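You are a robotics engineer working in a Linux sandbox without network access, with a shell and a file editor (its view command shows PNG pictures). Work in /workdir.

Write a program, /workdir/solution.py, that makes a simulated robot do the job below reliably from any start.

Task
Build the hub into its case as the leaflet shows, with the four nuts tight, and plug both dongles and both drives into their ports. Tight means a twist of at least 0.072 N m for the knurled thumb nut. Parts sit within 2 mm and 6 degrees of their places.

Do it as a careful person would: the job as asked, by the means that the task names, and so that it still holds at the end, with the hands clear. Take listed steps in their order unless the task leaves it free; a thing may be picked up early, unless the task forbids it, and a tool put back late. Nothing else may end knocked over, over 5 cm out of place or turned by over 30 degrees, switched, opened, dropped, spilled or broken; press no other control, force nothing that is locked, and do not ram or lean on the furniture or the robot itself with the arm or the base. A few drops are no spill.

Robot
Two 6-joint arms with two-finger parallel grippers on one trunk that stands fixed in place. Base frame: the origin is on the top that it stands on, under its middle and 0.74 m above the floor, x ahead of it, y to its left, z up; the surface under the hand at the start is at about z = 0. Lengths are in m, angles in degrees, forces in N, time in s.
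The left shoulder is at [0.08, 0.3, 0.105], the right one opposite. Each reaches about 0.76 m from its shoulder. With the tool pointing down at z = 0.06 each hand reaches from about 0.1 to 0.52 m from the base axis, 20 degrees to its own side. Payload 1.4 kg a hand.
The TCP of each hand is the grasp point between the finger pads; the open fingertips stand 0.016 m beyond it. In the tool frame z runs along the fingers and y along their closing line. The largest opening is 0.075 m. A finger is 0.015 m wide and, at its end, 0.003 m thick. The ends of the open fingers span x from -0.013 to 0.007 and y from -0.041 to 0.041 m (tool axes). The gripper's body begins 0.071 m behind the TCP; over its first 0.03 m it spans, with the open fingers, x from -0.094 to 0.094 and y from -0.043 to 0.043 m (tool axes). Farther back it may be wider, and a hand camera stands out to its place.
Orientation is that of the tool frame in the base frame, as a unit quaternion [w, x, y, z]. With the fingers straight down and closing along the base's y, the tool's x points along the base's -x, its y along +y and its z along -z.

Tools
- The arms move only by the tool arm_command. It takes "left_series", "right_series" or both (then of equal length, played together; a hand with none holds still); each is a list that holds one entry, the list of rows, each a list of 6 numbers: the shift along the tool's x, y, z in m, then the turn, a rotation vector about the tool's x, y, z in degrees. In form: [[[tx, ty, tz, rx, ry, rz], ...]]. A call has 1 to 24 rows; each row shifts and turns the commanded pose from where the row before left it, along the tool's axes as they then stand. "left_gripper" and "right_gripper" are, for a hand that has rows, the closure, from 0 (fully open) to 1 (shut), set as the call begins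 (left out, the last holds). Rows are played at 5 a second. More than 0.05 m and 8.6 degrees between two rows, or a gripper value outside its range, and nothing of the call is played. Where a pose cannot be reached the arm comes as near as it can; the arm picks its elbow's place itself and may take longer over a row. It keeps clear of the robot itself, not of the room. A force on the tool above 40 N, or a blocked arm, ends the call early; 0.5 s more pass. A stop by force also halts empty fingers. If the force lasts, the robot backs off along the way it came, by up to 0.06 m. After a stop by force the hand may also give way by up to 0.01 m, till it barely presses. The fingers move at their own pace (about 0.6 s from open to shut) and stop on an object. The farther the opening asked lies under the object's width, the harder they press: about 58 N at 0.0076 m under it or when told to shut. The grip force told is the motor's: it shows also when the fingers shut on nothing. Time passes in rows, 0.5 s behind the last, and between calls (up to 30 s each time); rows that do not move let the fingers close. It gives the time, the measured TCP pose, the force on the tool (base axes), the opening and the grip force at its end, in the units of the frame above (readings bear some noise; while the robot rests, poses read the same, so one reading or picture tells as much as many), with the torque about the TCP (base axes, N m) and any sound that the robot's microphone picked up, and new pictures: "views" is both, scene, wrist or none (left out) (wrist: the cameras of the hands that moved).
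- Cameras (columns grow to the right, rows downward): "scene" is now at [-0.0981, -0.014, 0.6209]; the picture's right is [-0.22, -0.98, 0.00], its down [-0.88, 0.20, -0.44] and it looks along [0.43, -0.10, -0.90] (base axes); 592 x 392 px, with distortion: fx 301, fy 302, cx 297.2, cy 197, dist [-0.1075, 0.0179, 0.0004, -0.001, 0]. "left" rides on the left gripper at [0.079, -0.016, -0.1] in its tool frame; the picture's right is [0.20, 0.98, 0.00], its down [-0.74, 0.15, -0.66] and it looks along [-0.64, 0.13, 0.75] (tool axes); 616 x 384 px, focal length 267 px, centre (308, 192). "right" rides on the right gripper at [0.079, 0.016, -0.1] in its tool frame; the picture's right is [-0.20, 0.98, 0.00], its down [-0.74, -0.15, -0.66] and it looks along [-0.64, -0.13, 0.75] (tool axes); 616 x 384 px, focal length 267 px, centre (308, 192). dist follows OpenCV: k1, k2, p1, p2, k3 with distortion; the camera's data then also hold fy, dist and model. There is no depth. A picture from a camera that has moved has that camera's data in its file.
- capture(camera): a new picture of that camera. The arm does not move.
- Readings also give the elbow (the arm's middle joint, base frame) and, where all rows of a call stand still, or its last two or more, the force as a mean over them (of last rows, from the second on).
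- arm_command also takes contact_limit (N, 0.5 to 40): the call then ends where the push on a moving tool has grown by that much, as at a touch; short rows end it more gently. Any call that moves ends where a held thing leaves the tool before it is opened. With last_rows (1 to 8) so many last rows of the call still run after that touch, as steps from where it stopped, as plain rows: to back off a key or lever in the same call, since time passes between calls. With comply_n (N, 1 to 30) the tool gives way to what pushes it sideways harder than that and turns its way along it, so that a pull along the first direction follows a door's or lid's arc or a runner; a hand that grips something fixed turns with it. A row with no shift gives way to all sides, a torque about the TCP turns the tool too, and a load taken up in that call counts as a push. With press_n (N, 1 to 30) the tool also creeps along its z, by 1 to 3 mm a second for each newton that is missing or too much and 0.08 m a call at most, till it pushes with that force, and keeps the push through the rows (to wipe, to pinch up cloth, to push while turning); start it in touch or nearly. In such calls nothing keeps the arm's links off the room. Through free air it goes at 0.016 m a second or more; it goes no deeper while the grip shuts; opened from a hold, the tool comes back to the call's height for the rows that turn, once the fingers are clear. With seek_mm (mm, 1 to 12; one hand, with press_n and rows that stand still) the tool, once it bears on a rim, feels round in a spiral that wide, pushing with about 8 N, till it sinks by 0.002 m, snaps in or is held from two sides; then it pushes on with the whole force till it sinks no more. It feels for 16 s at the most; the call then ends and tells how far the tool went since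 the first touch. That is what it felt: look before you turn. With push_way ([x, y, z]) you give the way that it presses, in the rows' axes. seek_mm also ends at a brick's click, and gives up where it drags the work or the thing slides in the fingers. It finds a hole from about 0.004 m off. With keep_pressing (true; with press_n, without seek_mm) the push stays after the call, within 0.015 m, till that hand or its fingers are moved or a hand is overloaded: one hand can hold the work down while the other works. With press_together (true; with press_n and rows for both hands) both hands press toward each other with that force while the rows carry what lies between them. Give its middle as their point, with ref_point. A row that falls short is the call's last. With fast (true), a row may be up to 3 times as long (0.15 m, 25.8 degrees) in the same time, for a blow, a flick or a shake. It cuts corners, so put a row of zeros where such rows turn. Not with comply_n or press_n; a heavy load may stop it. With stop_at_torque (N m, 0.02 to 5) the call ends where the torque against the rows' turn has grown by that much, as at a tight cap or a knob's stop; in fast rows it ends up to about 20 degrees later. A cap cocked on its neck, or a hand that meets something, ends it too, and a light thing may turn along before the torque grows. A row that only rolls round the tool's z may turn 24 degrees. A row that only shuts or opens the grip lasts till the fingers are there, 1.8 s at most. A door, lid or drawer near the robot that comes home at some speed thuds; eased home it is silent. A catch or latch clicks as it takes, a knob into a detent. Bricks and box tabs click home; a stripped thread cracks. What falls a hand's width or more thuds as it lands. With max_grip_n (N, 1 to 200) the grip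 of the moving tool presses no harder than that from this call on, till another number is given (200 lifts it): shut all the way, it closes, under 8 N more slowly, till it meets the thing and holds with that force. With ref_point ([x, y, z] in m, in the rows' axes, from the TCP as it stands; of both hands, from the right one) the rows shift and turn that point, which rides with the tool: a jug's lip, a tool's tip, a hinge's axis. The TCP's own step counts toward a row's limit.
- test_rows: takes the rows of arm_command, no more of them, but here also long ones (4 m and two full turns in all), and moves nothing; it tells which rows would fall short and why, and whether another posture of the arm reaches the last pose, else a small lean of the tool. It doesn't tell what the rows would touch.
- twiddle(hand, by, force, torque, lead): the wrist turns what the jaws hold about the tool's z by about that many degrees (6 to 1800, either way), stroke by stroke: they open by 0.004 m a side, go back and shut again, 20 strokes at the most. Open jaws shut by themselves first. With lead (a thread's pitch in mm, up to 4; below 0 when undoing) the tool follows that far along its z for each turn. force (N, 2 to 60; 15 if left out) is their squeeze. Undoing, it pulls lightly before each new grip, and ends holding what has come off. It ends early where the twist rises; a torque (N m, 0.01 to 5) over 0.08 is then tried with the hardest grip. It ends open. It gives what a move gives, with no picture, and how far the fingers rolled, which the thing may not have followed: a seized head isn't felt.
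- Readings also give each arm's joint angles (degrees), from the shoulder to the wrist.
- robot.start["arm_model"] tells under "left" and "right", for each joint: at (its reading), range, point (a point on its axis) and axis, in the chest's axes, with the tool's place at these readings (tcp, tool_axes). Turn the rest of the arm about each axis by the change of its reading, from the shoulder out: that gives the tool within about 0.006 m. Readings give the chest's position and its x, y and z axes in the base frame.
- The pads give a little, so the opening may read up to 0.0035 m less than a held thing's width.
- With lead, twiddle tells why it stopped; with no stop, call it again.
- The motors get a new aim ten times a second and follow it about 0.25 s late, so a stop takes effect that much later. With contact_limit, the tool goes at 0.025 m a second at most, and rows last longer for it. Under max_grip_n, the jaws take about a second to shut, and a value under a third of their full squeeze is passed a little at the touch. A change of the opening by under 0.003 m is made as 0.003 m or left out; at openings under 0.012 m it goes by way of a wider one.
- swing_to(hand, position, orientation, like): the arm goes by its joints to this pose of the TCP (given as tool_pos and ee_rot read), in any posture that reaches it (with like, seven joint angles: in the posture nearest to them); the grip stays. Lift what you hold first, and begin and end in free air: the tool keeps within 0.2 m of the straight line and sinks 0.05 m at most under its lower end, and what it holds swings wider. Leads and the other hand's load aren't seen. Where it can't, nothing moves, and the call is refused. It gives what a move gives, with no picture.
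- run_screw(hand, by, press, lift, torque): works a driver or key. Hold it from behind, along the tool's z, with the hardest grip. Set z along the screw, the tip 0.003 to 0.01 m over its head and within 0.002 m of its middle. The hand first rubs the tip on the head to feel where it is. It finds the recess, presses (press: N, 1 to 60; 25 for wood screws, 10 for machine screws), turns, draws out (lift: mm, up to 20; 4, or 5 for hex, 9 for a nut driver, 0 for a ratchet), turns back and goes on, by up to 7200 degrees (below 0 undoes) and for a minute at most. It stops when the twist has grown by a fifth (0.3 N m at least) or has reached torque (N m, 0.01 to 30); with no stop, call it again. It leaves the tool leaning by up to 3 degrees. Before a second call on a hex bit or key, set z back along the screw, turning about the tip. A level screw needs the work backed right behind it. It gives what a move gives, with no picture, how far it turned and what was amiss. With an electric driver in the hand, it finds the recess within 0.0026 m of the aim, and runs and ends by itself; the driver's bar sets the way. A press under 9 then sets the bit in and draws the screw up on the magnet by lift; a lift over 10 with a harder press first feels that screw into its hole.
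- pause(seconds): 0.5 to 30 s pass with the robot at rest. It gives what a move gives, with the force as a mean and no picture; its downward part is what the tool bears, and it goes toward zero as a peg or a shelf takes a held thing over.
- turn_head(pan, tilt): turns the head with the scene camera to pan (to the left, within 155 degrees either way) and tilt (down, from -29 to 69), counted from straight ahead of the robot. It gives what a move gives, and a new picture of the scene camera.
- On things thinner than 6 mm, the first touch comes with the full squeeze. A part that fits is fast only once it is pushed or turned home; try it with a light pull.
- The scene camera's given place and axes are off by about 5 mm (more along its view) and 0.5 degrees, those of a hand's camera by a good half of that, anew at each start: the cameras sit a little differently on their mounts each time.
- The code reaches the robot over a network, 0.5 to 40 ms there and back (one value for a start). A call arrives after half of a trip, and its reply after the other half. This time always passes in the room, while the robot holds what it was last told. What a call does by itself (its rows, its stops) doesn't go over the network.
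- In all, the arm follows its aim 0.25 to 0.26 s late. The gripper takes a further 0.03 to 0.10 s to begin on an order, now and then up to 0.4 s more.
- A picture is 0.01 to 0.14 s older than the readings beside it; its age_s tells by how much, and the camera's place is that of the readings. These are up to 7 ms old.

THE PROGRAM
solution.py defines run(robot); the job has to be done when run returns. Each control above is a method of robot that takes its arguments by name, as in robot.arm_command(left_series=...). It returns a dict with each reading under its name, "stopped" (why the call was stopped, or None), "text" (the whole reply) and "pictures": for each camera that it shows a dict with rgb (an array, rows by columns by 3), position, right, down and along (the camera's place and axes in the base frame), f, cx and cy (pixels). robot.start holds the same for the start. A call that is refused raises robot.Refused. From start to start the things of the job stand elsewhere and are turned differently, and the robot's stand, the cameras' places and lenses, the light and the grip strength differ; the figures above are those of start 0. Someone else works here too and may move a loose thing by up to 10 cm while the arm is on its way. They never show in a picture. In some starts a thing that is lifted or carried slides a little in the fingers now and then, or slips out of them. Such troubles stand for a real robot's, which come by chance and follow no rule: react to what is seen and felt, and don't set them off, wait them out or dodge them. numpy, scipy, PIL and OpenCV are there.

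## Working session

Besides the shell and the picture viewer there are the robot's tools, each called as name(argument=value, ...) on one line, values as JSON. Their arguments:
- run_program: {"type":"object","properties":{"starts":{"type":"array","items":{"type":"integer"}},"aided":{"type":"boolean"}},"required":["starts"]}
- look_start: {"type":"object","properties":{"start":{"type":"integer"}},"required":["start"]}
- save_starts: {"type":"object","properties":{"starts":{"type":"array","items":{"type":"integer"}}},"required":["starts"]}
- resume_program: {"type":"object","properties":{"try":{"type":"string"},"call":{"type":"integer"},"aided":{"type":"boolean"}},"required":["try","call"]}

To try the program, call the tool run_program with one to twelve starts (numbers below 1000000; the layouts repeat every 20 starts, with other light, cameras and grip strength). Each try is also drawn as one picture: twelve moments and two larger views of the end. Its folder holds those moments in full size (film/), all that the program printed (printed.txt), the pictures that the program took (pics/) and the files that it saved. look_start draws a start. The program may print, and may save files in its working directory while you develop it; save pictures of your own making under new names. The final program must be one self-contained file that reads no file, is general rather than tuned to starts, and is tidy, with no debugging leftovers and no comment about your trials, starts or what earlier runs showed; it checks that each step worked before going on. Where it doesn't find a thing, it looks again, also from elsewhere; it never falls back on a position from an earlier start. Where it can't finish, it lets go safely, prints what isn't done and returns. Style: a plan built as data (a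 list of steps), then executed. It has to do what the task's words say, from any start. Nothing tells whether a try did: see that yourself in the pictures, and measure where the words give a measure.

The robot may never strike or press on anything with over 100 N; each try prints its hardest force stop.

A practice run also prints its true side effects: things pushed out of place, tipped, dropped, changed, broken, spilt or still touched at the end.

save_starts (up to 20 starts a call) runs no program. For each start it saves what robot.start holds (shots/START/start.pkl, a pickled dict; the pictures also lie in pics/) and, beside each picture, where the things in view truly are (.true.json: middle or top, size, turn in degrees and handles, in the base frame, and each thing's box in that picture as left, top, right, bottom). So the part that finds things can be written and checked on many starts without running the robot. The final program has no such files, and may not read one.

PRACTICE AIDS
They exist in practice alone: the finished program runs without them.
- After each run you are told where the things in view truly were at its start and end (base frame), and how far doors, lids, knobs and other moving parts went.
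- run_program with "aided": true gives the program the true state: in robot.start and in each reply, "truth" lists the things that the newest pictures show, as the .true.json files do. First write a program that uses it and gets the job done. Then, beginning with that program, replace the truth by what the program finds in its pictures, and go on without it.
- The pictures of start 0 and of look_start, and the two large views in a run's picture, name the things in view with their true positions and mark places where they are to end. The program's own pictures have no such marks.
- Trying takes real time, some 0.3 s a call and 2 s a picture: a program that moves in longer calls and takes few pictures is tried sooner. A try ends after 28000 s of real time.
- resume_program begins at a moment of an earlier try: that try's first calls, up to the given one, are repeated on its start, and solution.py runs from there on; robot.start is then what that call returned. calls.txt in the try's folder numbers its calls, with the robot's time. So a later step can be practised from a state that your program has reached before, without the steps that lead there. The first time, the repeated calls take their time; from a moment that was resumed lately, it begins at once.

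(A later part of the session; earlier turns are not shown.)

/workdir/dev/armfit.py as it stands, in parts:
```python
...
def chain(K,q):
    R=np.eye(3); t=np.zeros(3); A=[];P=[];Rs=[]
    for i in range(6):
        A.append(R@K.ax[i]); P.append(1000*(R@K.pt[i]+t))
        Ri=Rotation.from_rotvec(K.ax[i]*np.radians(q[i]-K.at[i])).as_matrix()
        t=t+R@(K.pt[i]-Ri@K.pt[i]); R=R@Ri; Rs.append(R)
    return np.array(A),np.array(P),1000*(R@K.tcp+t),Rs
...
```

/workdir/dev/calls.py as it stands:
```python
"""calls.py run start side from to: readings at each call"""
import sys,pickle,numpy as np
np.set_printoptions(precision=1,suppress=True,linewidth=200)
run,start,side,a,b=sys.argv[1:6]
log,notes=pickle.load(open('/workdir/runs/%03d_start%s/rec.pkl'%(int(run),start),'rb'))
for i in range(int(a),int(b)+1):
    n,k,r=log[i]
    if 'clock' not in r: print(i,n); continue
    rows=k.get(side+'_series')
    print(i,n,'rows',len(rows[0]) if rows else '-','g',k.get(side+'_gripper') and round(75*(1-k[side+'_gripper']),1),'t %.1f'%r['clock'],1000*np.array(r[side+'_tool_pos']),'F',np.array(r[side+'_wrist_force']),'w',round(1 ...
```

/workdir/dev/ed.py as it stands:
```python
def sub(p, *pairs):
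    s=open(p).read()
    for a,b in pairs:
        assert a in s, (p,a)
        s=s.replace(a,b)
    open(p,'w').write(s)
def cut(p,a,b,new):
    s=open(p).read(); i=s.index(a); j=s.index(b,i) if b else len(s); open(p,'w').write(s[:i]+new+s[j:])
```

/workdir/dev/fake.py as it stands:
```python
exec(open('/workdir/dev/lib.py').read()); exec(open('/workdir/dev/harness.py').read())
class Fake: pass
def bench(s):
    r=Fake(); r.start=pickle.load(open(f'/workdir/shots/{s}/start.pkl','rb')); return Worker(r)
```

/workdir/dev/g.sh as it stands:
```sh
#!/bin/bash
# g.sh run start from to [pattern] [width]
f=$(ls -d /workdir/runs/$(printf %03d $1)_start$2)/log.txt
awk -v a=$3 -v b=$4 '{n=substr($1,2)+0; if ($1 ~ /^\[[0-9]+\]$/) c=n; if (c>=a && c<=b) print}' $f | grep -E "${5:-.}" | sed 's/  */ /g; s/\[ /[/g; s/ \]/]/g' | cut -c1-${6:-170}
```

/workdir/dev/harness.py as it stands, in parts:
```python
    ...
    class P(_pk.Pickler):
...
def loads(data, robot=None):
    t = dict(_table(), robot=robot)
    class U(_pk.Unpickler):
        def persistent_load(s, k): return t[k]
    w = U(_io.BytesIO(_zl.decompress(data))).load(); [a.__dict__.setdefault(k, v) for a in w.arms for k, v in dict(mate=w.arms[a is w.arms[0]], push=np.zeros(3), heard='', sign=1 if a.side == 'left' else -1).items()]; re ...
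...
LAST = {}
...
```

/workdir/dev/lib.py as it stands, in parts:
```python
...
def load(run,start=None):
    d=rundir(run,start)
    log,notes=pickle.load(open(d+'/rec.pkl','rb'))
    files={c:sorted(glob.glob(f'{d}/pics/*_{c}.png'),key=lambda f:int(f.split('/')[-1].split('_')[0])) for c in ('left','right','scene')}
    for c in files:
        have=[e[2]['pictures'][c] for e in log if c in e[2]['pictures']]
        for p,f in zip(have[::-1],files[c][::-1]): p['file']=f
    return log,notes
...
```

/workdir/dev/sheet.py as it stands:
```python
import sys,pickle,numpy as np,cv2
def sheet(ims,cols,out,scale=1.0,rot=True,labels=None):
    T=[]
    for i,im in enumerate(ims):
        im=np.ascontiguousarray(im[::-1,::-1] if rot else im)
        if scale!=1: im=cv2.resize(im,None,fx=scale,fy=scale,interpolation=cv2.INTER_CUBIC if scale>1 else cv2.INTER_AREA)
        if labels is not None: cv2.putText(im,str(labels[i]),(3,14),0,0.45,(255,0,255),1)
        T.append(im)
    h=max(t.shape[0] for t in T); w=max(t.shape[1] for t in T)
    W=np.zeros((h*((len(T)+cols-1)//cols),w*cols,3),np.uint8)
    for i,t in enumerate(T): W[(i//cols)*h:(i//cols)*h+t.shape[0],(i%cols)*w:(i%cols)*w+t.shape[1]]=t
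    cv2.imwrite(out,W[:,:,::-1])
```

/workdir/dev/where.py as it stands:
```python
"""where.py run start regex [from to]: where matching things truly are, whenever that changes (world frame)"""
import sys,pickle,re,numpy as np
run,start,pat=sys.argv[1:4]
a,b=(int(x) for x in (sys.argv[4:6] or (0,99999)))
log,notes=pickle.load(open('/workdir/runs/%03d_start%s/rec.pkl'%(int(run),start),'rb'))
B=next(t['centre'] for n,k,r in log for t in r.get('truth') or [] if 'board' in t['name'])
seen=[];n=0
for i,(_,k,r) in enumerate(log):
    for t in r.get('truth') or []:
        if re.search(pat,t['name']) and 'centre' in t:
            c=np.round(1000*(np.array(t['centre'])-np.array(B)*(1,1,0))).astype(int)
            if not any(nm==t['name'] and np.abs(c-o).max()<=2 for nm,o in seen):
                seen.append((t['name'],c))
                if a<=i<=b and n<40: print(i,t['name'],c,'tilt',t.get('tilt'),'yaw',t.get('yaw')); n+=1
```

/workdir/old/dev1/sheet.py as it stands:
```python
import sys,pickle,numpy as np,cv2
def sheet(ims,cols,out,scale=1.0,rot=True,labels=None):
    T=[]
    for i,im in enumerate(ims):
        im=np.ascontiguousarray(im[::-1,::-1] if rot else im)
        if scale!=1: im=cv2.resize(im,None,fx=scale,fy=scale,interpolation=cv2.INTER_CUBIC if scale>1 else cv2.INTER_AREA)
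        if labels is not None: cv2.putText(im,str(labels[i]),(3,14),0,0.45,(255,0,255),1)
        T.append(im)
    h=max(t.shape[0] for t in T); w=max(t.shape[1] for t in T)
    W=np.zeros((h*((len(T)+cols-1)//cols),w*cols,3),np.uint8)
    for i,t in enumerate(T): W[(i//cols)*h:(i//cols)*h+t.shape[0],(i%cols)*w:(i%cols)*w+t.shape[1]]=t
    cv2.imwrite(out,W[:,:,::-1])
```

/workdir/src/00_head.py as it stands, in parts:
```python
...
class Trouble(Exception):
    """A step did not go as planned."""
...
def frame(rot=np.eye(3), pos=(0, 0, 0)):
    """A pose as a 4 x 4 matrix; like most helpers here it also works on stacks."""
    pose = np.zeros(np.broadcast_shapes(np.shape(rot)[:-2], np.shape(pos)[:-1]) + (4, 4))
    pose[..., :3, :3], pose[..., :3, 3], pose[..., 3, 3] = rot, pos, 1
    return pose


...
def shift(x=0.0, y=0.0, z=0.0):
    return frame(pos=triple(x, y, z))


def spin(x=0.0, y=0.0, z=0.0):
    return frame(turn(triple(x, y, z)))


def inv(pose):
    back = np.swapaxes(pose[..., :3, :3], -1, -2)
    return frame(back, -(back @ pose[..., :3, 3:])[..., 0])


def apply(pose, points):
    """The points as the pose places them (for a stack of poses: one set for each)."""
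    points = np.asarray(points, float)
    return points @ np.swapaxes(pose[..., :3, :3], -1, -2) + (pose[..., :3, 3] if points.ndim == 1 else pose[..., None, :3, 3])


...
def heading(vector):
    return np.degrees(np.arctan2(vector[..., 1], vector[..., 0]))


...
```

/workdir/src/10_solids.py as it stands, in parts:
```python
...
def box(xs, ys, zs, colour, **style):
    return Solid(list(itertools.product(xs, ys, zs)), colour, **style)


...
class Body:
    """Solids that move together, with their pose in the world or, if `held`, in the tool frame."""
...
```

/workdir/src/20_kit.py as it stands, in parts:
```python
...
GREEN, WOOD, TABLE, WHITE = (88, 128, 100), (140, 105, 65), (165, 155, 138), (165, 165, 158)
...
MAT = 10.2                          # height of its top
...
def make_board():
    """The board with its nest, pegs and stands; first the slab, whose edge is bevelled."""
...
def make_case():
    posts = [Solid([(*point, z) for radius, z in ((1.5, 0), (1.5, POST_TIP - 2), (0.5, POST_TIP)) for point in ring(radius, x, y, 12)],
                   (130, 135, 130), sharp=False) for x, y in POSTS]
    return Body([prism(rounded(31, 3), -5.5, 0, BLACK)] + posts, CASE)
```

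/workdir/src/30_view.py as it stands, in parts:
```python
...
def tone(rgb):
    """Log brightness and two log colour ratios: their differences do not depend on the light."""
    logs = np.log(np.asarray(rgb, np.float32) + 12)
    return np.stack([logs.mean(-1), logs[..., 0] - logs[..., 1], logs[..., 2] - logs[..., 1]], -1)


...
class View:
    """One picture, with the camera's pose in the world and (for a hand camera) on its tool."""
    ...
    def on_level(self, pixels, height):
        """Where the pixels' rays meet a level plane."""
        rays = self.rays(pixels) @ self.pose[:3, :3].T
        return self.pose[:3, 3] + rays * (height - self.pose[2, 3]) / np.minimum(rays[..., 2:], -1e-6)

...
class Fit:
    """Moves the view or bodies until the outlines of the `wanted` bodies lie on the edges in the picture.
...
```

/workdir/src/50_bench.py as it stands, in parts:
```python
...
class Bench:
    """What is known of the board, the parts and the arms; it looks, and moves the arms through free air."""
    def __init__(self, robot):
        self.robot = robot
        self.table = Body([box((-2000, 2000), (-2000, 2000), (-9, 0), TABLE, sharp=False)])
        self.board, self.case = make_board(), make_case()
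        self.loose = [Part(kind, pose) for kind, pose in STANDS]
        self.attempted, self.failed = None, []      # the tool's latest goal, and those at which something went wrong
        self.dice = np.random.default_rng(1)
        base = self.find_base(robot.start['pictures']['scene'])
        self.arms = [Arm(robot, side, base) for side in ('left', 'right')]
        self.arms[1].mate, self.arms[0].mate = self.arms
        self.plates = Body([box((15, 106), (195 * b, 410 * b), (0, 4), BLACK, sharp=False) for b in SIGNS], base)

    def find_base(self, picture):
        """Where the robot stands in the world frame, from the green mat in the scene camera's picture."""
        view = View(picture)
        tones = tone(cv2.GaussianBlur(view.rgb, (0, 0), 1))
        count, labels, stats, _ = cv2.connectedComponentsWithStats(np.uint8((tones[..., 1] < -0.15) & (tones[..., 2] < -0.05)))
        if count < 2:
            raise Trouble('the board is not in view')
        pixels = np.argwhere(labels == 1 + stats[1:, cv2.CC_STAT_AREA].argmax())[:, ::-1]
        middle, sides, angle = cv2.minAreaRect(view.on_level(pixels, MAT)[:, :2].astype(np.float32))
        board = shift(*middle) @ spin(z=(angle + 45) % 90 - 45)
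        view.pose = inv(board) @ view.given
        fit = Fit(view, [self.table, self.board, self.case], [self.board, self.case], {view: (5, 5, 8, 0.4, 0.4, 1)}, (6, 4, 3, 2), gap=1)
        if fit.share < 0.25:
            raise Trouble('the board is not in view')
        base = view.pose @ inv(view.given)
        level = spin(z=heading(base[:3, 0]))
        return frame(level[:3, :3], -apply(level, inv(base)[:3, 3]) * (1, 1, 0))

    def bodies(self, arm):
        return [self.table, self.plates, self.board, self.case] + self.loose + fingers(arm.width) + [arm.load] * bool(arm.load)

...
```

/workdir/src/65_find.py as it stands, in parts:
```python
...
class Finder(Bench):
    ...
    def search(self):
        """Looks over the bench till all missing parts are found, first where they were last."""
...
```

```bash
cd /workdir; cat dev/lib.py | head -50; cat > dev/base.py <<'E'
exec(open('/workdir/dev/fake.py').read())
import json,os
ims=[];labs=[]
for s in sorted(map(int,os.listdir('/workdir/shots'))):
    st=pickle.load(open(f'/workdir/shots/{s}/start.pkl','rb')); b=Bench.__new__(Bench)
    b.table = Body([box((-2000, 2000), (-2000, 2000), (-9, 0), TABLE, sharp=False)]); b.board,b.case=make_board(),make_case()
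    T=json.load(open(f'/workdir/shots/{s}/pics/000_scene.true.json')); T=T if isinstance(T,list) else next(v for v in T.values() if isinstance(v,list))
    B=1000*np.array(next(t['centre'] for t in T if 'board' in t['name']))
    try: base=b.find_base(st['pictures']['scene']); r=f"{(inv(base)[:2,3]-B[:2]).round()} {heading(base[:3,0]):.1f}"
    except Trouble as e: r='FAIL'
    f=LAST['fit']; print(s,B[:2],r,round(f.share,2),len(f.good),end=' | ')
    if f.share<0.4: ims.append(np.uint8(st['pictures']['scene']['rgb'])); labs.append(s)
if ims:
    cv2.imwrite('/tmp/s.png',np.vstack([np.hstack((ims+[0*ims[0]])[k:k+2]) for k in range(0,min(len(ims),4),2)])[...,::-1]); print(labs)
E
OMP_NUM_THREADS=1 python dev/base.py
```

```text
import glob, pickle, sys, json, time
sys.path.insert(0,'/workdir/dev')
for _f in sorted(glob.glob('/workdir/src/*.py')): exec(compile(open(_f).read(), _f, 'exec'))
from sheet import sheet
np.set_printoptions(precision=2, suppress=True, linewidth=200)
def overlay(view,bodies,wanted=None,scale=3,crop=None,gap=0.4):
    im=cv2.resize(np.clip(view.rgb,0,255).astype(np.uint8),None,fx=scale,fy=scale,interpolation=cv2.INTER_CUBIC)
    if bodies:
        line=view.outline(bodies,bodies if wanted is None else wanted,spacing=2.0,gap=gap)
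        sp,n,_=view.place(bodies,line)
        for p in sp:
            x,y=np.round((p+0.5)*scale-0.5).astype(int); im[y:y+1+(scale>2),x:x+1+(scale>2)]=(255,0,255)
    if crop is not None: im=im[max(0,int(crop[1]*scale)):max(1,int(crop[3]*scale)),max(0,int(crop[0]*scale)):max(1,int(crop[2]*scale))]
    return im if im.size else np.zeros((4,4,3),np.uint8)
def zoom(view,point,half,scale,bodies=None,**k):
    c=np.round(view.pixels(apply(inv(view.pose),point))).astype(int)
    hx,hy=(half,half) if np.isscalar(half) else half
    return overlay(view,bodies,scale=scale,crop=(c[0]-hx,c[1]-hy,c[0]+hx,c[1]+hy),**k)
def rundir(run,start=None):
    if isinstance(run,str): return run if run.startswith('/') else '/workdir/runs/'+run
    return sorted(glob.glob(f'/workdir/runs/{run:03d}_start{"*" if start is None else start}'))[0]
def load(run,start=None):
    d=rundir(run,start)
    log,notes=pickle.load(open(d+'/rec.pkl','rb'))
    files={c:sorted(glob.glob(f'{d}/pics/*_{c}.png'),key=lambda f:int(f.split('/')[-1].split('_')[0])) for c in ('left','right','scene')}
    for c in files:
        have=[e[2]['pictures'][c] for e in log if c in e[2]['pictures']]
        for p,f in zip(have[::-1],files[c][::-1]): p['file']=f
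    return log,notes
def pic(p): return dict(p,rgb=cv2.imread(p['file'])[:,:,::-1].copy())Traceback (most recent call last):
  File "/workdir/dev/base.py", line 11, in <module>
    f=LAST['fit']; print(s,B[:2],r,round(f.share,2),len(f.good),end=' | ')
      ~~~~^^^^^^^
KeyError: 'fit'
```

View /tmp/s.png

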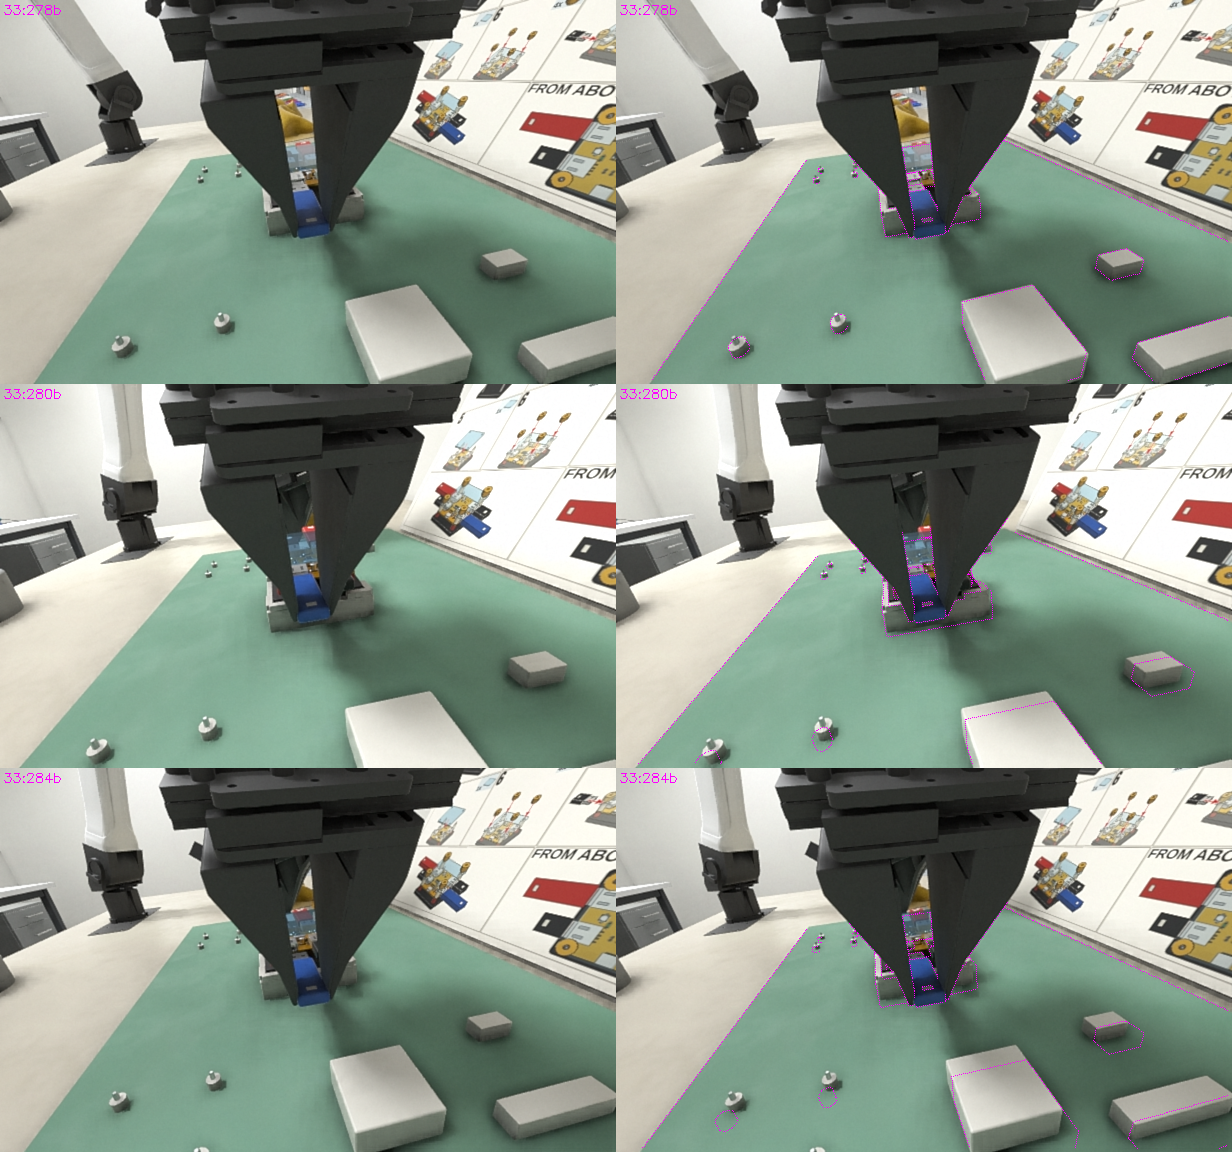

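```bash
cd /workdir; sed -i 's/^ims=\[\];labs=\[\]/ims=[];labs=[]; REC=Fake(); REC.lines=[]; REC.base=0; REC.log=[]/' dev/base.py; OMP_NUM_THREADS=1 python dev/base.py
```

```text
0 [321.  45.] [-2. -1.] 0.2 0.78 253 | 1 [371.  95.] [-2. -0.] -0.4 0.77 210 | 2 [321. -55.] [-2.  1.] -0.1 0.79 252 | 3 [371. -55.] [ 2. -8.] 0.1 0.78 253 | 4 [371.  45.] [ 5. -0.] -0.3 0.77 240 | 5 [321.  45.] [-5. -3.] -0.1 0.76 268 | 6 [371.  45.] [-0.  6.] 0.4 0.75 258 | 7 [371.  -5.] [  4. -12.] 0.4 0.82 263 | 8 [321.  95.] [-16.   1.] -0.0 0.76 255 | 9 [371. -55.] [-6. -3.] 0.0 0.75 223 | 10 [371.  -5.] [-2. -0.] 0.2 0.79 267 | 11 [271. -55.] [-6. -4.] -0.1 0.77 256 | 12 [271.  45.] [ 0. -8.] -0.1 0.79 268 | 13 [ 371. -105.] [-3.  2.] -0.1 0.76 283 | 14 [371.  -5.] [-0. -4.] 0.4 0.8 240 | 15 [371.  -5.] [-3. -7.] 0.0 0.75 296 | 16 [321. -55.] [-0.  4.] -0.3 0.77 240 | 17 [271.  45.] [-10.  -4.] 0.1 0.78 250 | 18 [371.  -5.] [-10.   5.] 0.8 0.75 296 | 19 [371.  95.] [-6. -1.] 0.0 0.78 280 | 53 [ 371. -105.] FAIL 0.03 261 | 61 [371.  95.] [-3. -0.] -0.0 0.8 243 | 62 [321. -55.] [ 0. -0.] -0.0 0.78 279 | 63 [371. -55.] [-5. -2.] 0.1 0.78 224 | 64 [371.  45.] [-1. -6.] -0.3 0.76 271 | 65 [321.  45.] [-5. -1.] 0.4 0.77 284 | 66 [371.  45.] [-7.  0.] 0.4 0.76 247 | 67 [371.  -5.] [-2.  0.] -0.2 0.78 244 | 68 [321.  95.] [-11.  -6.] 0.5 0.78 236 | 69 [371. -55.] [-2. -9.] -0.0 0.78 220 | 70 [371.  -5.] [-7. -0.] 0.3 0.8 266 | 71 [271. -55.] [-0. -8.] 0.5 0.77 236 | 72 [271.  45.] [-2. -2.] 0.5 0.8 268 | 73 [ 371. -105.] [-4. 12.] -0.2 0.76 249 | 93 [ 371. -105.] [-8.  7.] 0.2 0.75 236 | 113 [ 371. -105.] [-4. -2.] 0.3 0.77 218 | 133 [ 371. -105.] [-3.  1.] 0.3 0.73 257 | 153 [ 371. -105.] [-11.  -4.] 0.8 0.75 248 | 173 [ 371. -105.] [-9.  5.] 0.2 0.79 216 | 193 [ 371. -105.] [-2.  0.] -0.6 0.72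 236 | [53]
```

View /tmp/s.png

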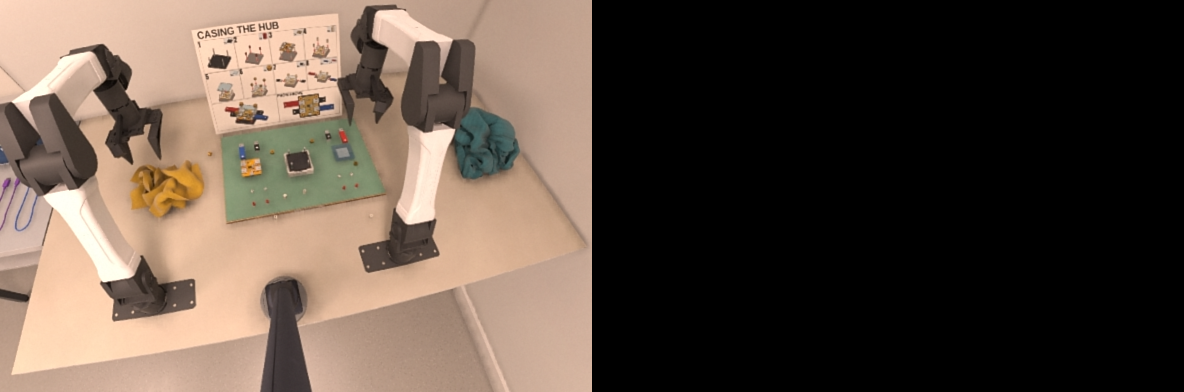

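```bash
cd /workdir; cat > /tmp/t.py <<'E'
exec(open('/workdir/dev/fake.py').read())
import json,os
R=[]
for s in sorted(map(int,os.listdir('/workdir/shots'))):
    st=pickle.load(open(f'/workdir/shots/{s}/start.pkl','rb')); v=View(st['pictures']['scene'])
    T=json.load(open(f'/workdir/shots/{s}/pics/000_scene.true.json')); T=T if isinstance(T,list) else next(v for v in T.values() if isinstance(v,list))
    B=1000*np.array(next(t['centre'] for t in T if 'board' in t['name']))
    t=tone(cv2.GaussianBlur(v.rgb,(0,0),1)); P=v.on_level(np.indices(v.size,dtype=float).T,10)[...,:2]-B[:2]
    mat=np.all(np.abs(P)<(130,200),-1); tab=np.all(np.abs(P)<(220,270),-1)&~np.all(np.abs(P)<(175,245),-1)&(P[...,0]<100)
    shirt=np.linalg.norm(P-(-53,-574),axis=-1)<40
    med=np.median(t,(0,1)); R.append(np.r_[med,np.median(t[mat],0)-med,np.median(t[tab],0)-med,np.median(t[shirt],0)-med])
    if s==53: print(R[-1])
print(np.nanmin(R,0)); print(np.nanmedian(R,0)); print(np.nanmax(R,0))
E
OMP_NUM_THREADS=1 python /tmp/t.py 2>&1 | tail -4
```

```text
[ 5.18  0.17 -0.13 -0.28 -0.25 -0.1   0.05  0.03 -0.04 -0.82 -0.41  0.1 ]
[ 4.87 -0.04 -0.17 -0.32 -0.27 -0.1  -0.05  0.01 -0.04 -0.82 -0.43  0.04]
[ 5.06  0.03 -0.08 -0.25 -0.26 -0.08  0.05  0.02 -0.03 -0.6  -0.39  0.1 ]
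[ 5.3   0.17  0.   -0.17 -0.25 -0.06  0.13  0.03 -0.01  0.39 -0.01  0.14]
```

```bash
cd /workdir; python - <<'E'
exec(open('/workdir/dev/ed.py').read())
cut('src/50_bench.py',"    def find_base(self, picture):","    def bodies(self, arm):",'''    def find_base(self):
        """Where the robot stands in the world frame, from the green mat as the scene camera sees it."""
        turned = (self.robot.turn_head(pan=pan, tilt=62) for pan in (0, 25, -25))
        for reply in itertools.chain([self.robot.start], turned):
            view, marks = View(reply['pictures']['scene']), [self.board, self.case]
            tones = tone(cv2.GaussianBlur(view.rgb, (0, 0), 1))
            green = np.all((tones - np.median(tones, axis=(0, 1)))[..., 1:] < (-0.13, 0), axis=-1)
            _, labels, stats, _ = cv2.connectedComponentsWithStats(np.uint8(green))
            places = view.on_level(np.indices(view.size).T, MAT)[..., :2].astype(np.float32)
            for label in 1 + np.argsort(-stats[1:, cv2.CC_STAT_AREA])[:3]:
                middle, _, angle = cv2.minAreaRect(places[labels == label])
                view.pose = inv(shift(*middle) @ spin(z=(angle + 45) % 90 - 45)) @ view.given
                if Fit(view, [self.table] + marks, marks, {view: (5, 5, 8, 0.4, 0.4, 1)}, (6, 4, 3, 2), gap=1).share > 0.4:
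                    base = view.pose @ inv(view.given)
                    level = spin(z=heading(base[:3, 0]))
                    return frame(level[:3, :3], -apply(level, inv(base)[:3, 3]) * (1, 1, 0))
        raise Trouble('the board is not in view')

''')
sub('src/50_bench.py',("base = self.find_base(robot.start['pictures']['scene'])","base = self.find_base()"))
sub('dev/base.py',("base=b.find_base(st['pictures']['scene'])","b.robot=Fake(); b.robot.start=st; base=b.find_base()"))
E
OMP_NUM_THREADS=1 python dev/base.py | tr '|' '\n' | awk '{print $(NF-1)}' | sort | tr '\n' ' '; echo
for s in 45 48 46 52 50 56 59 47 40 42 51; do echo -n "$s: "; python - $s <<'E'
import re,sys,collections
L=open(f'/workdir/runs/039_start{sys.argv[1]}/log.txt').read().split('\n'); step=-1; P=collections.Counter(); ex=[]
for l in L:
    m=re.search(r'STEP (\d+)',l)
    if m: step=int(m.group(1))
    if ' peck ' in l: P[step]+=1
    if 'binds' in l: ex.append('bind%d'%step)
    if ' ! ' in l and 'snap' not in l and 'stops so far' not in l: ex.append(l[:90])
    if 'NOT PLACED' in l and step>=0: ex.append('np%d'%step)
    m=re.search(r'tight ([-\d.]+) ([-\d.]+).* (\d+)$',l)
    if m: ex.append('T%.2f/%s'%(float(m.group(1))-float(m.group(2)),m.group(3)))
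print(''.join(str(min(P[k],9))+' '*(k in(3,4,8,9,13)) for k in range(18)),' '.join(ex))
E
done; dev/g.sh 39 52 1100 1160 'pick |locate|identify|RETRY' 160; python dev/where.py 39 52 'long drive' 1000 1200
```

```text
0.71 0.72 0.74 0.74 0.74 0.74 0.75 0.75 0.75 0.75 0.75 0.75 0.75 0.76 0.76 0.76 0.76 0.76 0.77 0.77 0.77 0.77 0.77 0.78 0.78 0.78 0.78 0.78 0.78 0.78 0.78 0.79 0.79 0.8 0.8 0.8 0.8 0.81 0.81 0.81 
45: 1111 1 2111 1 1111 1212 T0.13/64 T0.10/63 T0.11/64 T0.15/62
48: 1122 4 2111 1 2111 1111 bind2 bind3 bind3 T0.15/65 T0.07/62 T0.23/63 T0.14/66
46: 1112 1 1112 1 1111 1211 bind3 T0.13/62 T0.08/63 T0.09/63 T0.07/67
52: 2211 1 1232 1 1111 3311 T0.09/62 T0.13/64 T0.08/65 T0.16/63
50: 1114 1 3131 1 1111 1121 bind0 T0.11/72 T0.13/64 T0.07/62 T0.08/63
56: 1111 1 2111 1 1211 1121 bind2 T0.09/65 T0.14/64 T0.11/63 T0.25/65
59: 2111 1 1111 1 1111 1212 T0.16/63 T0.18/63 T0.16/62 T0.14/63
47: 1211 1 2112 1 2111 1111 T0.17/65 T0.27/63 T0.11/65 T0.27/63
40: 1111 1 1112 1 1111 3111 bind1 bind1 bind1 bind1 bind1 T0.10/62 T0.16/66 T0.15/63 T0.14/65
42: 1211 1 1111 1 1511 1112 bind2 T0.19/63 T0.10/62 T0.08/62 T0.21/64
51: 1111 1 1111 1 2111 6211 T-0.01/63 T0.17/62 T0.11/67 T0.11/63
[1100] locate red drive note 251 share 0.86 n 71 [1.96 65.01 43.62] [-0.06 -0.14 -0.33 0. 0. 0.]
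[1100] pick blue drive left [46. 155. 22.5] lean 0.0 yaw,tilt [-0. 10.] -> [-100. -50. 14.83] [180. 10.] merit -4.25
[1104] locate blue drive note 253 share 0.89 n 117 [46.34 154.87 22.5] [0.34 -0.13 0. 0. 0. 0.16]
[1118] pick blue drive right [-100.09 -49.06 13.7] lean 0.0 yaw,tilt [-179.96 0.] -> [-21.85 -65.5 43.95] [90. 0.] merit -2.88
[1126] locate blue drive note 259 share 0.0 n 97 [-100.09 -49.06 13.7] [0. 0. 0. 0. 0. 0.]
[1126] TROUBLE in pick : the blue drive is not where it was
[1126] RETRY the blue drive is not where it was
[1138] identify blue drive [-55.77 -80.14 13.7] | 0 0.12 0.91 [-35.15 -79.53 13.7] -179 | 0 0.06 0.91 [-35.15 -79.53 13.7] -179
[1138] pick blue drive right [-35.15 -79.53 13.7] lean 0.0 yaw,tilt [-179.32 -10.] -> [-21.85 -65.5 43.95] [90. -10.] merit -5.94
[1142] locate blue drive note 265 share 0.83 n 132 [-35.27 -79.61 13.7] [0.11 0.08 0. 0. 0. -0.03]
1074 long drive [  66 -154   34] tilt 90 yaw -90.0
1075 long drive [ 2 64 77] tilt 90 yaw -180.0
1076 long drive [ 2 64 45] tilt 90 yaw -180.0
1079 long drive [ 2 59 43] tilt 90 yaw -180.0
1083 long drive [ 3 54 44] tilt 90 yaw -180.0
1085 long drive [ 2 51 44] tilt 91 yaw -179.0
1091 long drive [ 3 44 45] tilt 91 yaw 180.0
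1111 long drive [ 65 156  35] tilt 89 yaw -90.0
1112 long drive [ 0 24 79] tilt 85 yaw -180.0
1113 long drive [-118  -49   25] tilt 90 yaw 90.0
1115 long drive [-119  -50   18] tilt 90 yaw 90.0
1116 long drive [-120  -50   14] tilt 90 yaw 90.0
1124 long drive [-113  -53   14] tilt 90 yaw 90.0
1125 long drive [-55 -80  14] tilt 90 yaw 91.0
1151 long drive [-56 -82  26] tilt 90 yaw 90.0
1152 long drive [-22 -63  45] tilt 90 yaw 0.0
1155 long drive [-22 -60  46] tilt 90 yaw 0.0
1156 long drive [-21 -56  45] tilt 89 yaw 0.0
1157 long drive [-22 -53  45] tilt 90 yaw 0.0
1162 long drive [-21 -50  45] tilt 90 yaw 0.0
1164 long drive [-21 -45  44] tilt 90 yaw 0.0
1165 long drive [ 2 47 44] tilt 90 yaw 180.0awk: cmd. line:1: (FILENAME=- FNR=41) fatal: attempt to access field -1
```

```bash
cd /workdir; for s in 51 48 46; do dev/g.sh 39 $s 0 2000 'tight' 170; done; python - <<'E'
import pickle,re,numpy as np
np.set_printoptions(precision=2,suppress=True,linewidth=200)
for s,k in ((51,0),(48,1)):
    log,notes=pickle.load(open(f'runs/039_start{s}/rec.pkl','rb'))
    c=[int(re.match(r'\[(\d+)',l).group(1)) for l in open(f'runs/039_start{s}/log.txt') if ' tight ' in l][k]
    for i in range(c-8,c+2):
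        n,q,r=log[i]
        if n!='arm_command': continue
        side='left' if 'left_series' in q else 'right'
        print(i,len(q[side+'_series'][0]),'cmd rz %.1f'%np.sum(q[side+'_series'][0],0)[5],'roll',r[side+'_joint angles'][-1],'T',r[side+'_wrist_torque'],'F',r[side+'_wrist_force'],'w',r[side+'_grip_width'],r[side+'_finger_force'],r.get('heard',''))
E
```

```text
[484] tight 0.08 0.09 [0.1 0.1 0.08 0.09 0.11 0.09 0.09 0.08 0.11 0.14 0.13 0.31] 63
[625] tight 0.26 0.09 [0.08 0.04 0.07 0.1 0.08 0.08 0.09 0.07 0.08 0.13 0.12 0.24] 62
[793] tight 0.2 0.09 [0.12 0.09 0.09 0.08 0.06 0.08 0.2 0.16 0.15 0.18 0.1 0.26] 67
[935] tight 0.21 0.1 [0.09 0.1 0.1 0.12 0.08 0.08 0.12 0.13 0.06 0.13 0.14 0.24] 63
[589] tight 0.23 0.08 [0.08 0.07 0.09 0.04 0.09 0.1 0.1 0.13 0.14 0.16 0.17 0.29] 65
[732] tight 0.14 0.07 [0.02 0.07 0.04 0.06 0.1 0.09 0.07 0.09 0.1 0.09 0.14 0.24] 62
[883] tight 0.31 0.08 [0.08 0.06 0.09 0.08 0.05 0.13 0.07 0.07 0.07 0.18 0.14 0.32] 63
[1058] tight 0.22 0.08 [0.07 0.09 0.09 0.09 0.03 0.04 0.07 0.12 0.21 0.07 0.19 0.32] 66
[496] tight 0.23 0.1 [0.08 0.1 0.09 0.04 0.09 0.1 0.08 0.07 0.12 0.08 0.11 0.24] 62
[640] tight 0.18 0.1 [0.11 0.1 0.06 0.1 0.08 0.07 0.08 0.12 0.17 0.15 0.15 0.26] 63
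[789] tight 0.19 0.1 [0.08 0.07 0.03 0.09 0.12 0.12 0.13 0.12 0.08 0.16 0.21 0.26] 63
[940] tight 0.16 0.09 [0.08 0.09 0.11 0.1 0.11 0.1 0.08 0.2 0.13 0.21 0.2 0.29] 67
476 1 cmd rz 0.0 roll -88.5 T [0.0, -0.02, -0.03] F [0.5, 0.0, -0.5] w 0.0108 47.0 
477 4 cmd rz 30.1 roll -60.2 T [-0.04, 0.12, 0.09] F [-0.3, -2.8, -0.3] w 0.0108 47.0 
478 4 cmd rz 30.4 roll -32.9 T [0.09, 0.09, 0.09] F [1.1, -1.0, -0.4] w 0.0108 47.4 
479 4 cmd rz 30.0 roll -7.1 T [-0.01, 0.12, 0.08] F [-2.3, -1.9, 1.2] w 0.0108 47.5 
480 4 cmd rz 30.0 roll 18.9 T [0.13, 0.04, 0.11] F [-1.1, -1.4, -0.3] w 0.0108 47.0 
481 4 cmd rz 30.0 roll 45.3 T [0.12, -0.09, 0.14] F [2.0, 1.7, 0.6] w 0.0108 47.0 
482 4 cmd rz 30.0 roll 72.6 T [0.07, -0.1, 0.13] F [-0.6, 2.0, 0.1] w 0.0108 46.7 
483 4 cmd rz 30.0 roll 102.7 T [0.1, -0.08, 0.31] F [-1.9, -2.2, -1.9] w 0.0108 47.5 
484 1 cmd rz 6.9 roll 109.9 T [-0.1, -0.05, 0.08] F [3.6, 4.8, 1.0] w 0.0108 47.3 
485 1 cmd rz 0.0 roll 110.8 T [0.02, -0.01, 0.02] F [0.7, 0.9, -0.2] w 0.0187 0.2 
724 9 cmd rz 0.0 roll 92.7 T [0.01, 0.01, 0.03] F [-1.0, 0.0, 0.3] w 0.0186 0.1 
725 1 cmd rz 0.0 roll 92.7 T [0.07, -0.01, 0.03] F [-1.4, -0.5, 0.0] w 0.0102 37.6 
726 4 cmd rz 30.0 roll 63.9 T [0.13, -0.03, 0.07] F [-4.2, 1.9, -0.1] w 0.0102 38.2 
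727 4 cmd rz 30.3 roll 36.7 T [0.15, -0.1, 0.09] F [-5.7, 3.8, -0.3] w 0.0102 37.9 
728 4 cmd rz 30.0 roll 10.4 T [0.14, -0.14, 0.1] F [0.7, -1.6, 0.4] w 0.0102 38.1 
729 4 cmd rz 30.0 roll -15.3 T [-0.08, -0.02, 0.09] F [5.6, -1.9, 1.5] w 0.0102 38.1 
730 4 cmd rz 30.0 roll -42.0 T [0.07, -0.22, 0.14] F [-5.6, 3.8, 0.2] w 0.0102 38.2 
731 4 cmd rz 30.0 roll -69.2 T [-0.07, -0.1, 0.24] F [1.8, -2.4, -1.3] w 0.0102 37.8 
732 1 cmd rz 7.0 roll -75.8 T [-0.01, -0.08, 0.14] F [2.4, -1.8, 1.4] w 0.0102 37.7 
733 1 cmd rz 0.0 roll -76.7 T [0.03, 0.01, 0.05] F [1.6, -0.6, -0.4] w 0.0183 0.0 
```

```bash
cd /workdir; ls -d runs/0[23]*_start*/ | wc -l; for f in runs/02[3-9]*/log.txt runs/03[0-9]*/log.txt; do grep -H -E "RETRY.*(slipped|sits badly|not where|fallen)" $f; done | sed 's/runs.//; s/.log.txt//; s/RETRY the //' | awk '{k=$0; sub(/^[^ ]* /,"",k); a[k]=a[k]" "$1} END{for(k in a) print k":"a[k]}' | sed 's/_start/:/g' | cut -c1-400; grep -l "heard: .*thud" runs/0[23]*/log.txt | tr '\n' ' '
```

```text
118
nut is not where it was: 029:28:[493] 029:39:[759] 030:23:[492] 036:24:[856] 039:40:[698] 039:51:[632] 039:59:[836]
short spacer is not where it was: 032:29:[199]
dongle has slipped out of the fingers: 032:23:[1054]
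long spacer is not where it was: 027:3:[224] 027:9:[265] 032:27:[214] 032:33:[282]
short spacer has slipped out of the fingers: 032:26:[218] 032:29:[127] 032:31:[107] 034:26:[251] 034:35:[308] 036:28:[160] 036:28:[181] 036:28:[208] 036:28:[230] 036:35:[196] 036:38:[170]
blue drive is not where it was: 030:27:[1612] 039:52:[1126]
long spacer sits badly in the jaws: 036:35:[413] 039:48:[293] 039:56:[343]
dongle sits badly in the jaws: 036:35:[1199]
hub sits badly in the jaws: 036:29:[244]
nut has slipped out of the fingers: 029:21:[805] 030:33:[938]
dongle is not where it was: 030:36:[1419] 030:39:[1204]
long spacer has slipped out of the fingers: 036:33:[342] 036:35:[460]
blue drive sits badly in the jaws: 036:29:[1214]
nut has fallen off its post: 034:29:[1207]
nut sits badly in the jaws: 036:21:[853]
```

```bash
cd /workdir; for a in "32 23 1054" "36 33 342" "36 35 460" "29 21 805" "30 33 938" "39 48 293" "39 56 343" "36 35 413"; do set -- $a; echo "== $a"; dev/g.sh $1 $2 $(($3-16)) $3 'pick |grip|load|TROUBLE|! ' 135 | grep -v "stops so far" | tail -5; done
```

```text
== 32 23 1054
[1038] grip 18.9 18.7 0.0
[1041] pick dongle left [70. 110. 22.5] lean 0.0 yaw,tilt [-0. 38.] -> [-21.85 41.5 43.95] [-90. 38.] merit -8.34
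[1051] grip 5.8 13.8 46.6
[1053] load note 234 share 0.55 n 53 [1.82 -0.01 12.38] [-0.71 -0.01 -0.04 0. -0.22 0.]
[1054] TROUBLE in pick : the dongle has slipped out of the fingers
== 36 33 342
[327] grip 14.2 14.4 0.0
[330] pick long spacer right [-206.02 -152.85 6.05] lean 0.0 yaw,tilt [30. -38.] -> [13.4 23.4 47.1] [-90. -38.] merit -9.57
[339] grip 2.5 3.5 5.1
[341] load note 117 share 0.08 n 9 [-3.71 0. 21.01] [0. 0. 0. 0. 0. 0.]
[342] TROUBLE in pick : the long spacer has slipped out of the fingers
== 36 35 460
[451] pick long spacer right [-157.49 -122.44 3.75] lean 90.0 yaw,tilt [-33.45 34.] -> [-125. 0. 17.07] [-60. -38.] merit -17.92
[457] grip 2.5 3.4 5.7
[459] load note 154 share 0.48 n 20 [0.03 0.01 18.] [0.01 -0.01 2.77 0.7 0. 0.]
[460] ! arm_command stopped in row 5 (right hand): the held thing left the tool; the commanded pose is now the measured one ['stopped i
[460] TROUBLE in pick : the long spacer has slipped out of the fingers
== 29 21 805
[792] pick nut right [34.52 -225.71 6.] lean 90.0 yaw,tilt [-87.44 0.] -> [-125. -75. 16.2] [120. 0.] merit -31.98
[802] grip 8 9.0 4.2
[804] load note 229 share 0.24 n 46 [0.55 0. 17.22] [0. 0. 0. 0. 0. 0.]
[805] ! arm_command stopped in row 6 (right hand): the held thing left the tool; the commanded pose is now the measured one ['stopped i
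[805] TROUBLE in pick : the nut has slipped out of the fingers
== 30 33 938
[922] grip 18.5 18.7 0.0
[925] pick nut left [92.18 255.05 6.] lean 90.0 yaw,tilt [57.56 30.] -> [-125. 75. 17.47] [180. -38.] merit -10.76
[935] grip 8 10.5 24.6
[937] load note 249 share 0.51 n 48 [0.29 0.02 12.52] [-0.02 -0.02 -0.04 -0.05 0. 0.]
[938] TROUBLE in pick : the nut has slipped out of the fingers
== 39 48 293
[279] grip 61.9 61.7 0.1
[282] pick long spacer left [-78.91 96.24 16.25] lean 0.0 yaw,tilt [-45. 10.] -> [-33.4 -23.4 47.1] [-90. 10.] merit -1.06
[290] grip 2.5 6.2 25.1
[292] load note 98 share 0.43 n 20 [-2.83 0.02 20.41] [3.86 -3.83 0. 0.12 0.12 0.]
[293] TROUBLE in pick : the long spacer sits badly in the jaws
== 39 56 343
[328] grip 14.0 14.2 0.1
[329] pick long spacer left [-124.8 49.55 13.95] lean 90.0 yaw,tilt [59.95 -38.] -> [-125. 50. 16.93] [-60. 38.] merit -5.92
[340] grip 2.5 6.5 24.8
[342] load note 119 share 0.3 n 7 [-7.34 0. 14.42] [0. 0. 0. 0. 0. 0.]
[343] TROUBLE in pick : the long spacer sits badly in the jaws
== 36 35 413
[397] grip 14.2 14.3 0.0
[400] pick long spacer left [-105.69 44.56 13.95] lean 90.0 yaw,tilt [-95.37 38.] -> [-125. 0. 16.93] [60. -38.] merit -10.17
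[410] grip 2.5 6.4 27.3
[412] load note 140 share 0.44 n 15 [-5.09 0.02 19.2] [0.02 0.01 9.3 3.09 -0. 0.]
[413] TROUBLE in pick : the long spacer sits badly in the jaws
```

```bash
cd /workdir; dev/g.sh 39 48 282 312 'pick |look|locate|load|grip' 150;  dev/g.sh 39 56 329 362 'pick |look|locate|load|grip' 150; python dev/calls.py 39 48 left 285 293 | cut -c1-120;  python dev/calls.py 39 56 left 333 343 | cut -c1-120
```

```text
[282] look left note 93 placed share 0.79 n 879 [-0.13 -0.13 -0.27 0.09 0.02 -0.01] [0.08 -0.16 0. 0. 0. -0.2]
[282] locate hub note 94 share 0.63 n 292 [-10.03 0.07 40.8] [-0.11 0.23 0.5 0. 0. -0.08]
[282] pick long spacer left [-78.91 96.24 16.25] lean 0.0 yaw,tilt [-45. 10.] -> [-33.4 -23.4 47.1] [-90. 10.] merit -1.06
[285] look left note 95 placed share 0.84 n 569 [0.87 0.05 -0.19 0.03 0.1 -0.06] [0.08 -0.25 0. 0. 0. -0.]
[285] locate long spacer note 96 share 0.87 n 57 [-78.83 96.2 16.25] [0.07 -0.04 0. 0. 0. 0.]
[290] grip 2.5 6.2 25.1
[292] look left note 97 placed share 0.81 n 614 [0.81 0.9 -0.23 0.07 0.08 0.18] [0.38 0.19 0. 0. 0. 0.21]
[292] load note 98 share 0.43 n 20 [-2.83 0.02 20.41] [3.86 -3.83 0. 0.12 0.12 0.]
[293] TROUBLE in pick : the long spacer sits badly in the jaws
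[297] look left note 99 placed share 0.7 n 565 [0.33 0.15 0.55 0.09 -0.17 -0.16] [-0.44 -0.24 0. 0. 0. 0.13]
[297] load note 100 share 0.73 n 23 [-1.01 0.23 18.3] [-1.41 1.7 1.72 2.25 2.25 -0.]
[302] grip 14.2 14.3 0.1
[303] pick long spacer left [-110.59 10.67 16.25] lean 0.0 yaw,tilt [-60. 10.] -> [-33.4 -23.4 47.1] [-90. 10.] merit -1.23
[306] look left note 101 placed share 0.75 n 489 [0.37 -0.14 0.15 0.07 -0.01 0.03] [0.55 -0.03 0. 0. 0. -0.82]
[306] locate long spacer note 102 share 0.94 n 50 [-109.74 11.38 16.25] [0.85 0.71 0. 0. 0. 0.]
[329] pick long spacer left [-124.8 49.55 13.95] lean 90.0 yaw,tilt [59.95 -38.] -> [-125. 50. 16.93] [-60. 38.] merit -5.92
[335] look left note 116 placed share 0.69 n 578 [0.2 0.75 -0.46 -0.14 -0.08 0.01] [0.44 0.37 0. 0. 0. -0.39]
[335] locate long spacer note 117 share 0.85 n 23 [-125.04 50.06 13.95] [0.47 0. 0.32 0. 0.81 0.]
[340] grip 2.5 6.5 24.8
[342] look left note 118 placed share 0.65 n 544 [1.06 0.06 -0.23 0.09 -0.37 0.13] [0.26 0.35 0. 0. 0. -0.19]
[342] load note 119 share 0.3 n 7 [-7.34 0. 14.42] [0. 0. 0. 0. 0. 0.]
[343] TROUBLE in pick : the long spacer sits badly in the jaws
[348] look left note 120 placed share 0.58 n 414 [2.33 0.6 2.51 0.2 -0.24 0.04] [0.19 0.4 0. 0. 0. 0.1]
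[348] load note 121 share 0.1 n 7 [-7.34 0. 14.42] [0. 0. 0. 0. 0. 0.]
[353] grip 14.5 14.4 0.1
[354] pick long spacer right [-124.51 48.6 16.25] lean 0.0 yaw,tilt [105. 10.] -> [13.4 23.4 47.1] [-0.38 10.] merit -3.05
[360] look right note 122 placed share 0.79 n 660 [-0.1 -0.08 -0.08 0.02 0. 0.04] [0.32 0.64 0. 0. 0. -0.39]
[360] locate long spacer note 123 share 0.63 n 40 [-128.53 51.44 16.25] [-2.03 4.49 0. 0. 0. 0.]
285 capture
286 arm_command rows 10 g None t 646.4 [239.5 191.9  42.3] F [-1.9 -0.3  1.1] w 15.8 0.1 
287 arm_command rows 10 g None t 648.9 [240.2 191.   35.3] F [ 1.2 -0.4  2.2] w 16.1 0.5 
288 arm_command rows 9 g None t 651.2 [239.9 190.7  35.3] F [1.  0.5 2.9] w 16.1 0.2 
289 arm_command rows 9 g None t 653.6 [239.9 191.   35.1] F [-0.9  0.   5.6] w 15.8 0.0 
290 arm_command rows 1 g 2.5 t 654.5 [242.3 193.3  36.6] F [-1.   0.8  7.3] w 6.2 25.1 
291 arm_command rows 4 g None t 655.8 [242.4 193.3  36.4] F [-1.   0.2 11.6] w 6.2 24.6 
292 capture
293 arm_command rows 6 g None t 657.9 [237.4 194.3  41.2] F [-0.5  1.5 -1.9] w 6.2 24.3 
333 arm_command rows 24 g 15.5 t 711.6 [241.2  30.   63.6] F [-0.2  1.   1.7] w 16.1 0.0 
334 arm_command rows 5 g 15.5 t 713.2 [201.2   0.7  40.6] F [0.9 0.8 0.9] w 16.1 0.0 
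335 capture
336 arm_command rows 10 g None t 716.0 [199.7  -0.4  34.4] F [0.4 1.1 0.9] w 16.1 0.1 
337 arm_command rows 10 g None t 718.5 [199.6  -3.6  27.8] F [-0.3  0.5  2.6] w 16.1 0.0 
338 arm_command rows 9 g None t 720.9 [199.4  -4.   27.5] F [-0.4 -0.5  1.3] w 16.1 0.1 
339 arm_command rows 9 g None t 723.2 [198.7  -4.1  27.5] F [ 0.4 -1.2  3.5] w 16.1 0.0 
340 arm_command rows 1 g 2.5 t 724.1 [198.4  -4.1  27.8] F [ 0.3 -0.3  2.1] w 6.5 24.8 
341 arm_command rows 5 g None t 725.6 [198.5  -3.7  28.4] F [-1.6 -1.3  6.5] w 6.5 24.7 
342 capture
343 arm_command rows 6 g None t 727.7 [195.9   4.4  33.2] F [-0.3 -0.3 -1.7] w 6.5 24.7 
```

```bash
cd /workdir; cat > /tmp/t.py <<'E'
exec(open('/workdir/dev/fake.py').read())
import re
rows=[]
for d in sorted(glob.glob('/workdir/runs/039_start*')):
    s=int(d.split('start')[1])
    if s==53: continue
    log,notes=pickle.load(open(d+'/rec.pkl','rb')); L=open(d+'/log.txt').read().split('\n')
    for i,l in enumerate(L):
        m=re.match(r'\[(\d+)\] +locate (.*) note (\d+)',l)
        if m and 'grip' in L[i+1]:
            c=int(re.match(r'\[(\d+)',L[i+1]).group(1)); n=notes[int(m.group(3))]; w=loads(n['state']); arm=[a for a in w.arms if a.side==n['side']][0]
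            t0=arm.trim.copy(); w2=loads(notes[int(m.group(3))+1]['state']); t1=[a for a in w2.arms if a.side==n['side']][0].trim
            rows.append((np.linalg.norm(t1-t0),s,c,m.group(2),c-int(m.group(1))-1,t0,t1,np.array(log[c-1][2][n['side']+'_wrist_force'])))
rows.sort(key=lambda r:-r[0]); print(len(rows),np.percentile([r[0] for r in rows],[50,90,97]))
for r in rows[:10]: print(*r[1:])
T=np.array([r[6] for r in rows]); print(np.percentile(T,[1,50,99],axis=0))
E
OMP_NUM_THREADS=1 python /tmp/t.py
```

```text
223 [1.81 3.11 4.41]
56 340 long spacer 4 [0. 0. 0.] [-1.56  5.52 -6.84] [ 0.4 -1.2  3.5]
48 290 long spacer 4 [ 0.06  0.39 -0.75] [-3.    0.21 -5.77] [-0.9  0.   5.6]
59 231 short spacer 6 [0. 0. 0.] [-1.48 -2.18  4.3 ] [ 1.7 -4.1  1.5]
46 339 cover 4 [-0.92 -0.59 -1.76] [ 0.42 -0.28  3.01] [-1.7  2.7 -1.8]
50 395 long spacer 4 [-0.5   1.33 -3.55] [1.19 2.6  0.71] [-0.8 -0.6 -0.4]
50 328 long spacer 6 [-0.44  1.64 -4.56] [ 0.87  4.   -0.83] [-1.3 -0.7 -0.3]
46 801 nut 4 [ 1.62  0.63 -0.48] [-0.29 -1.41  2.95] [-0.4  1.1 -1.2]
47 1002 dongle 3 [ 0.51 -0.66  2.72] [ 0.1   1.29 -1.2 ] [-0.7 -0.2  0.6]
59 302 long spacer 3 [-3.87  0.24 -4.68] [-1.43  2.78 -2.14] [-1.8 -0.3 -0.4]
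42 1098 red drive 6 [0. 0. 0.] [-0.06  0.95  3.85] [ 0.8 -2.3  0.1]
[[-2.67 -2.08 -3.5 ]
 [ 0.01  0.02 -0.3 ]
 [ 2.55  3.09  3.74]]
```

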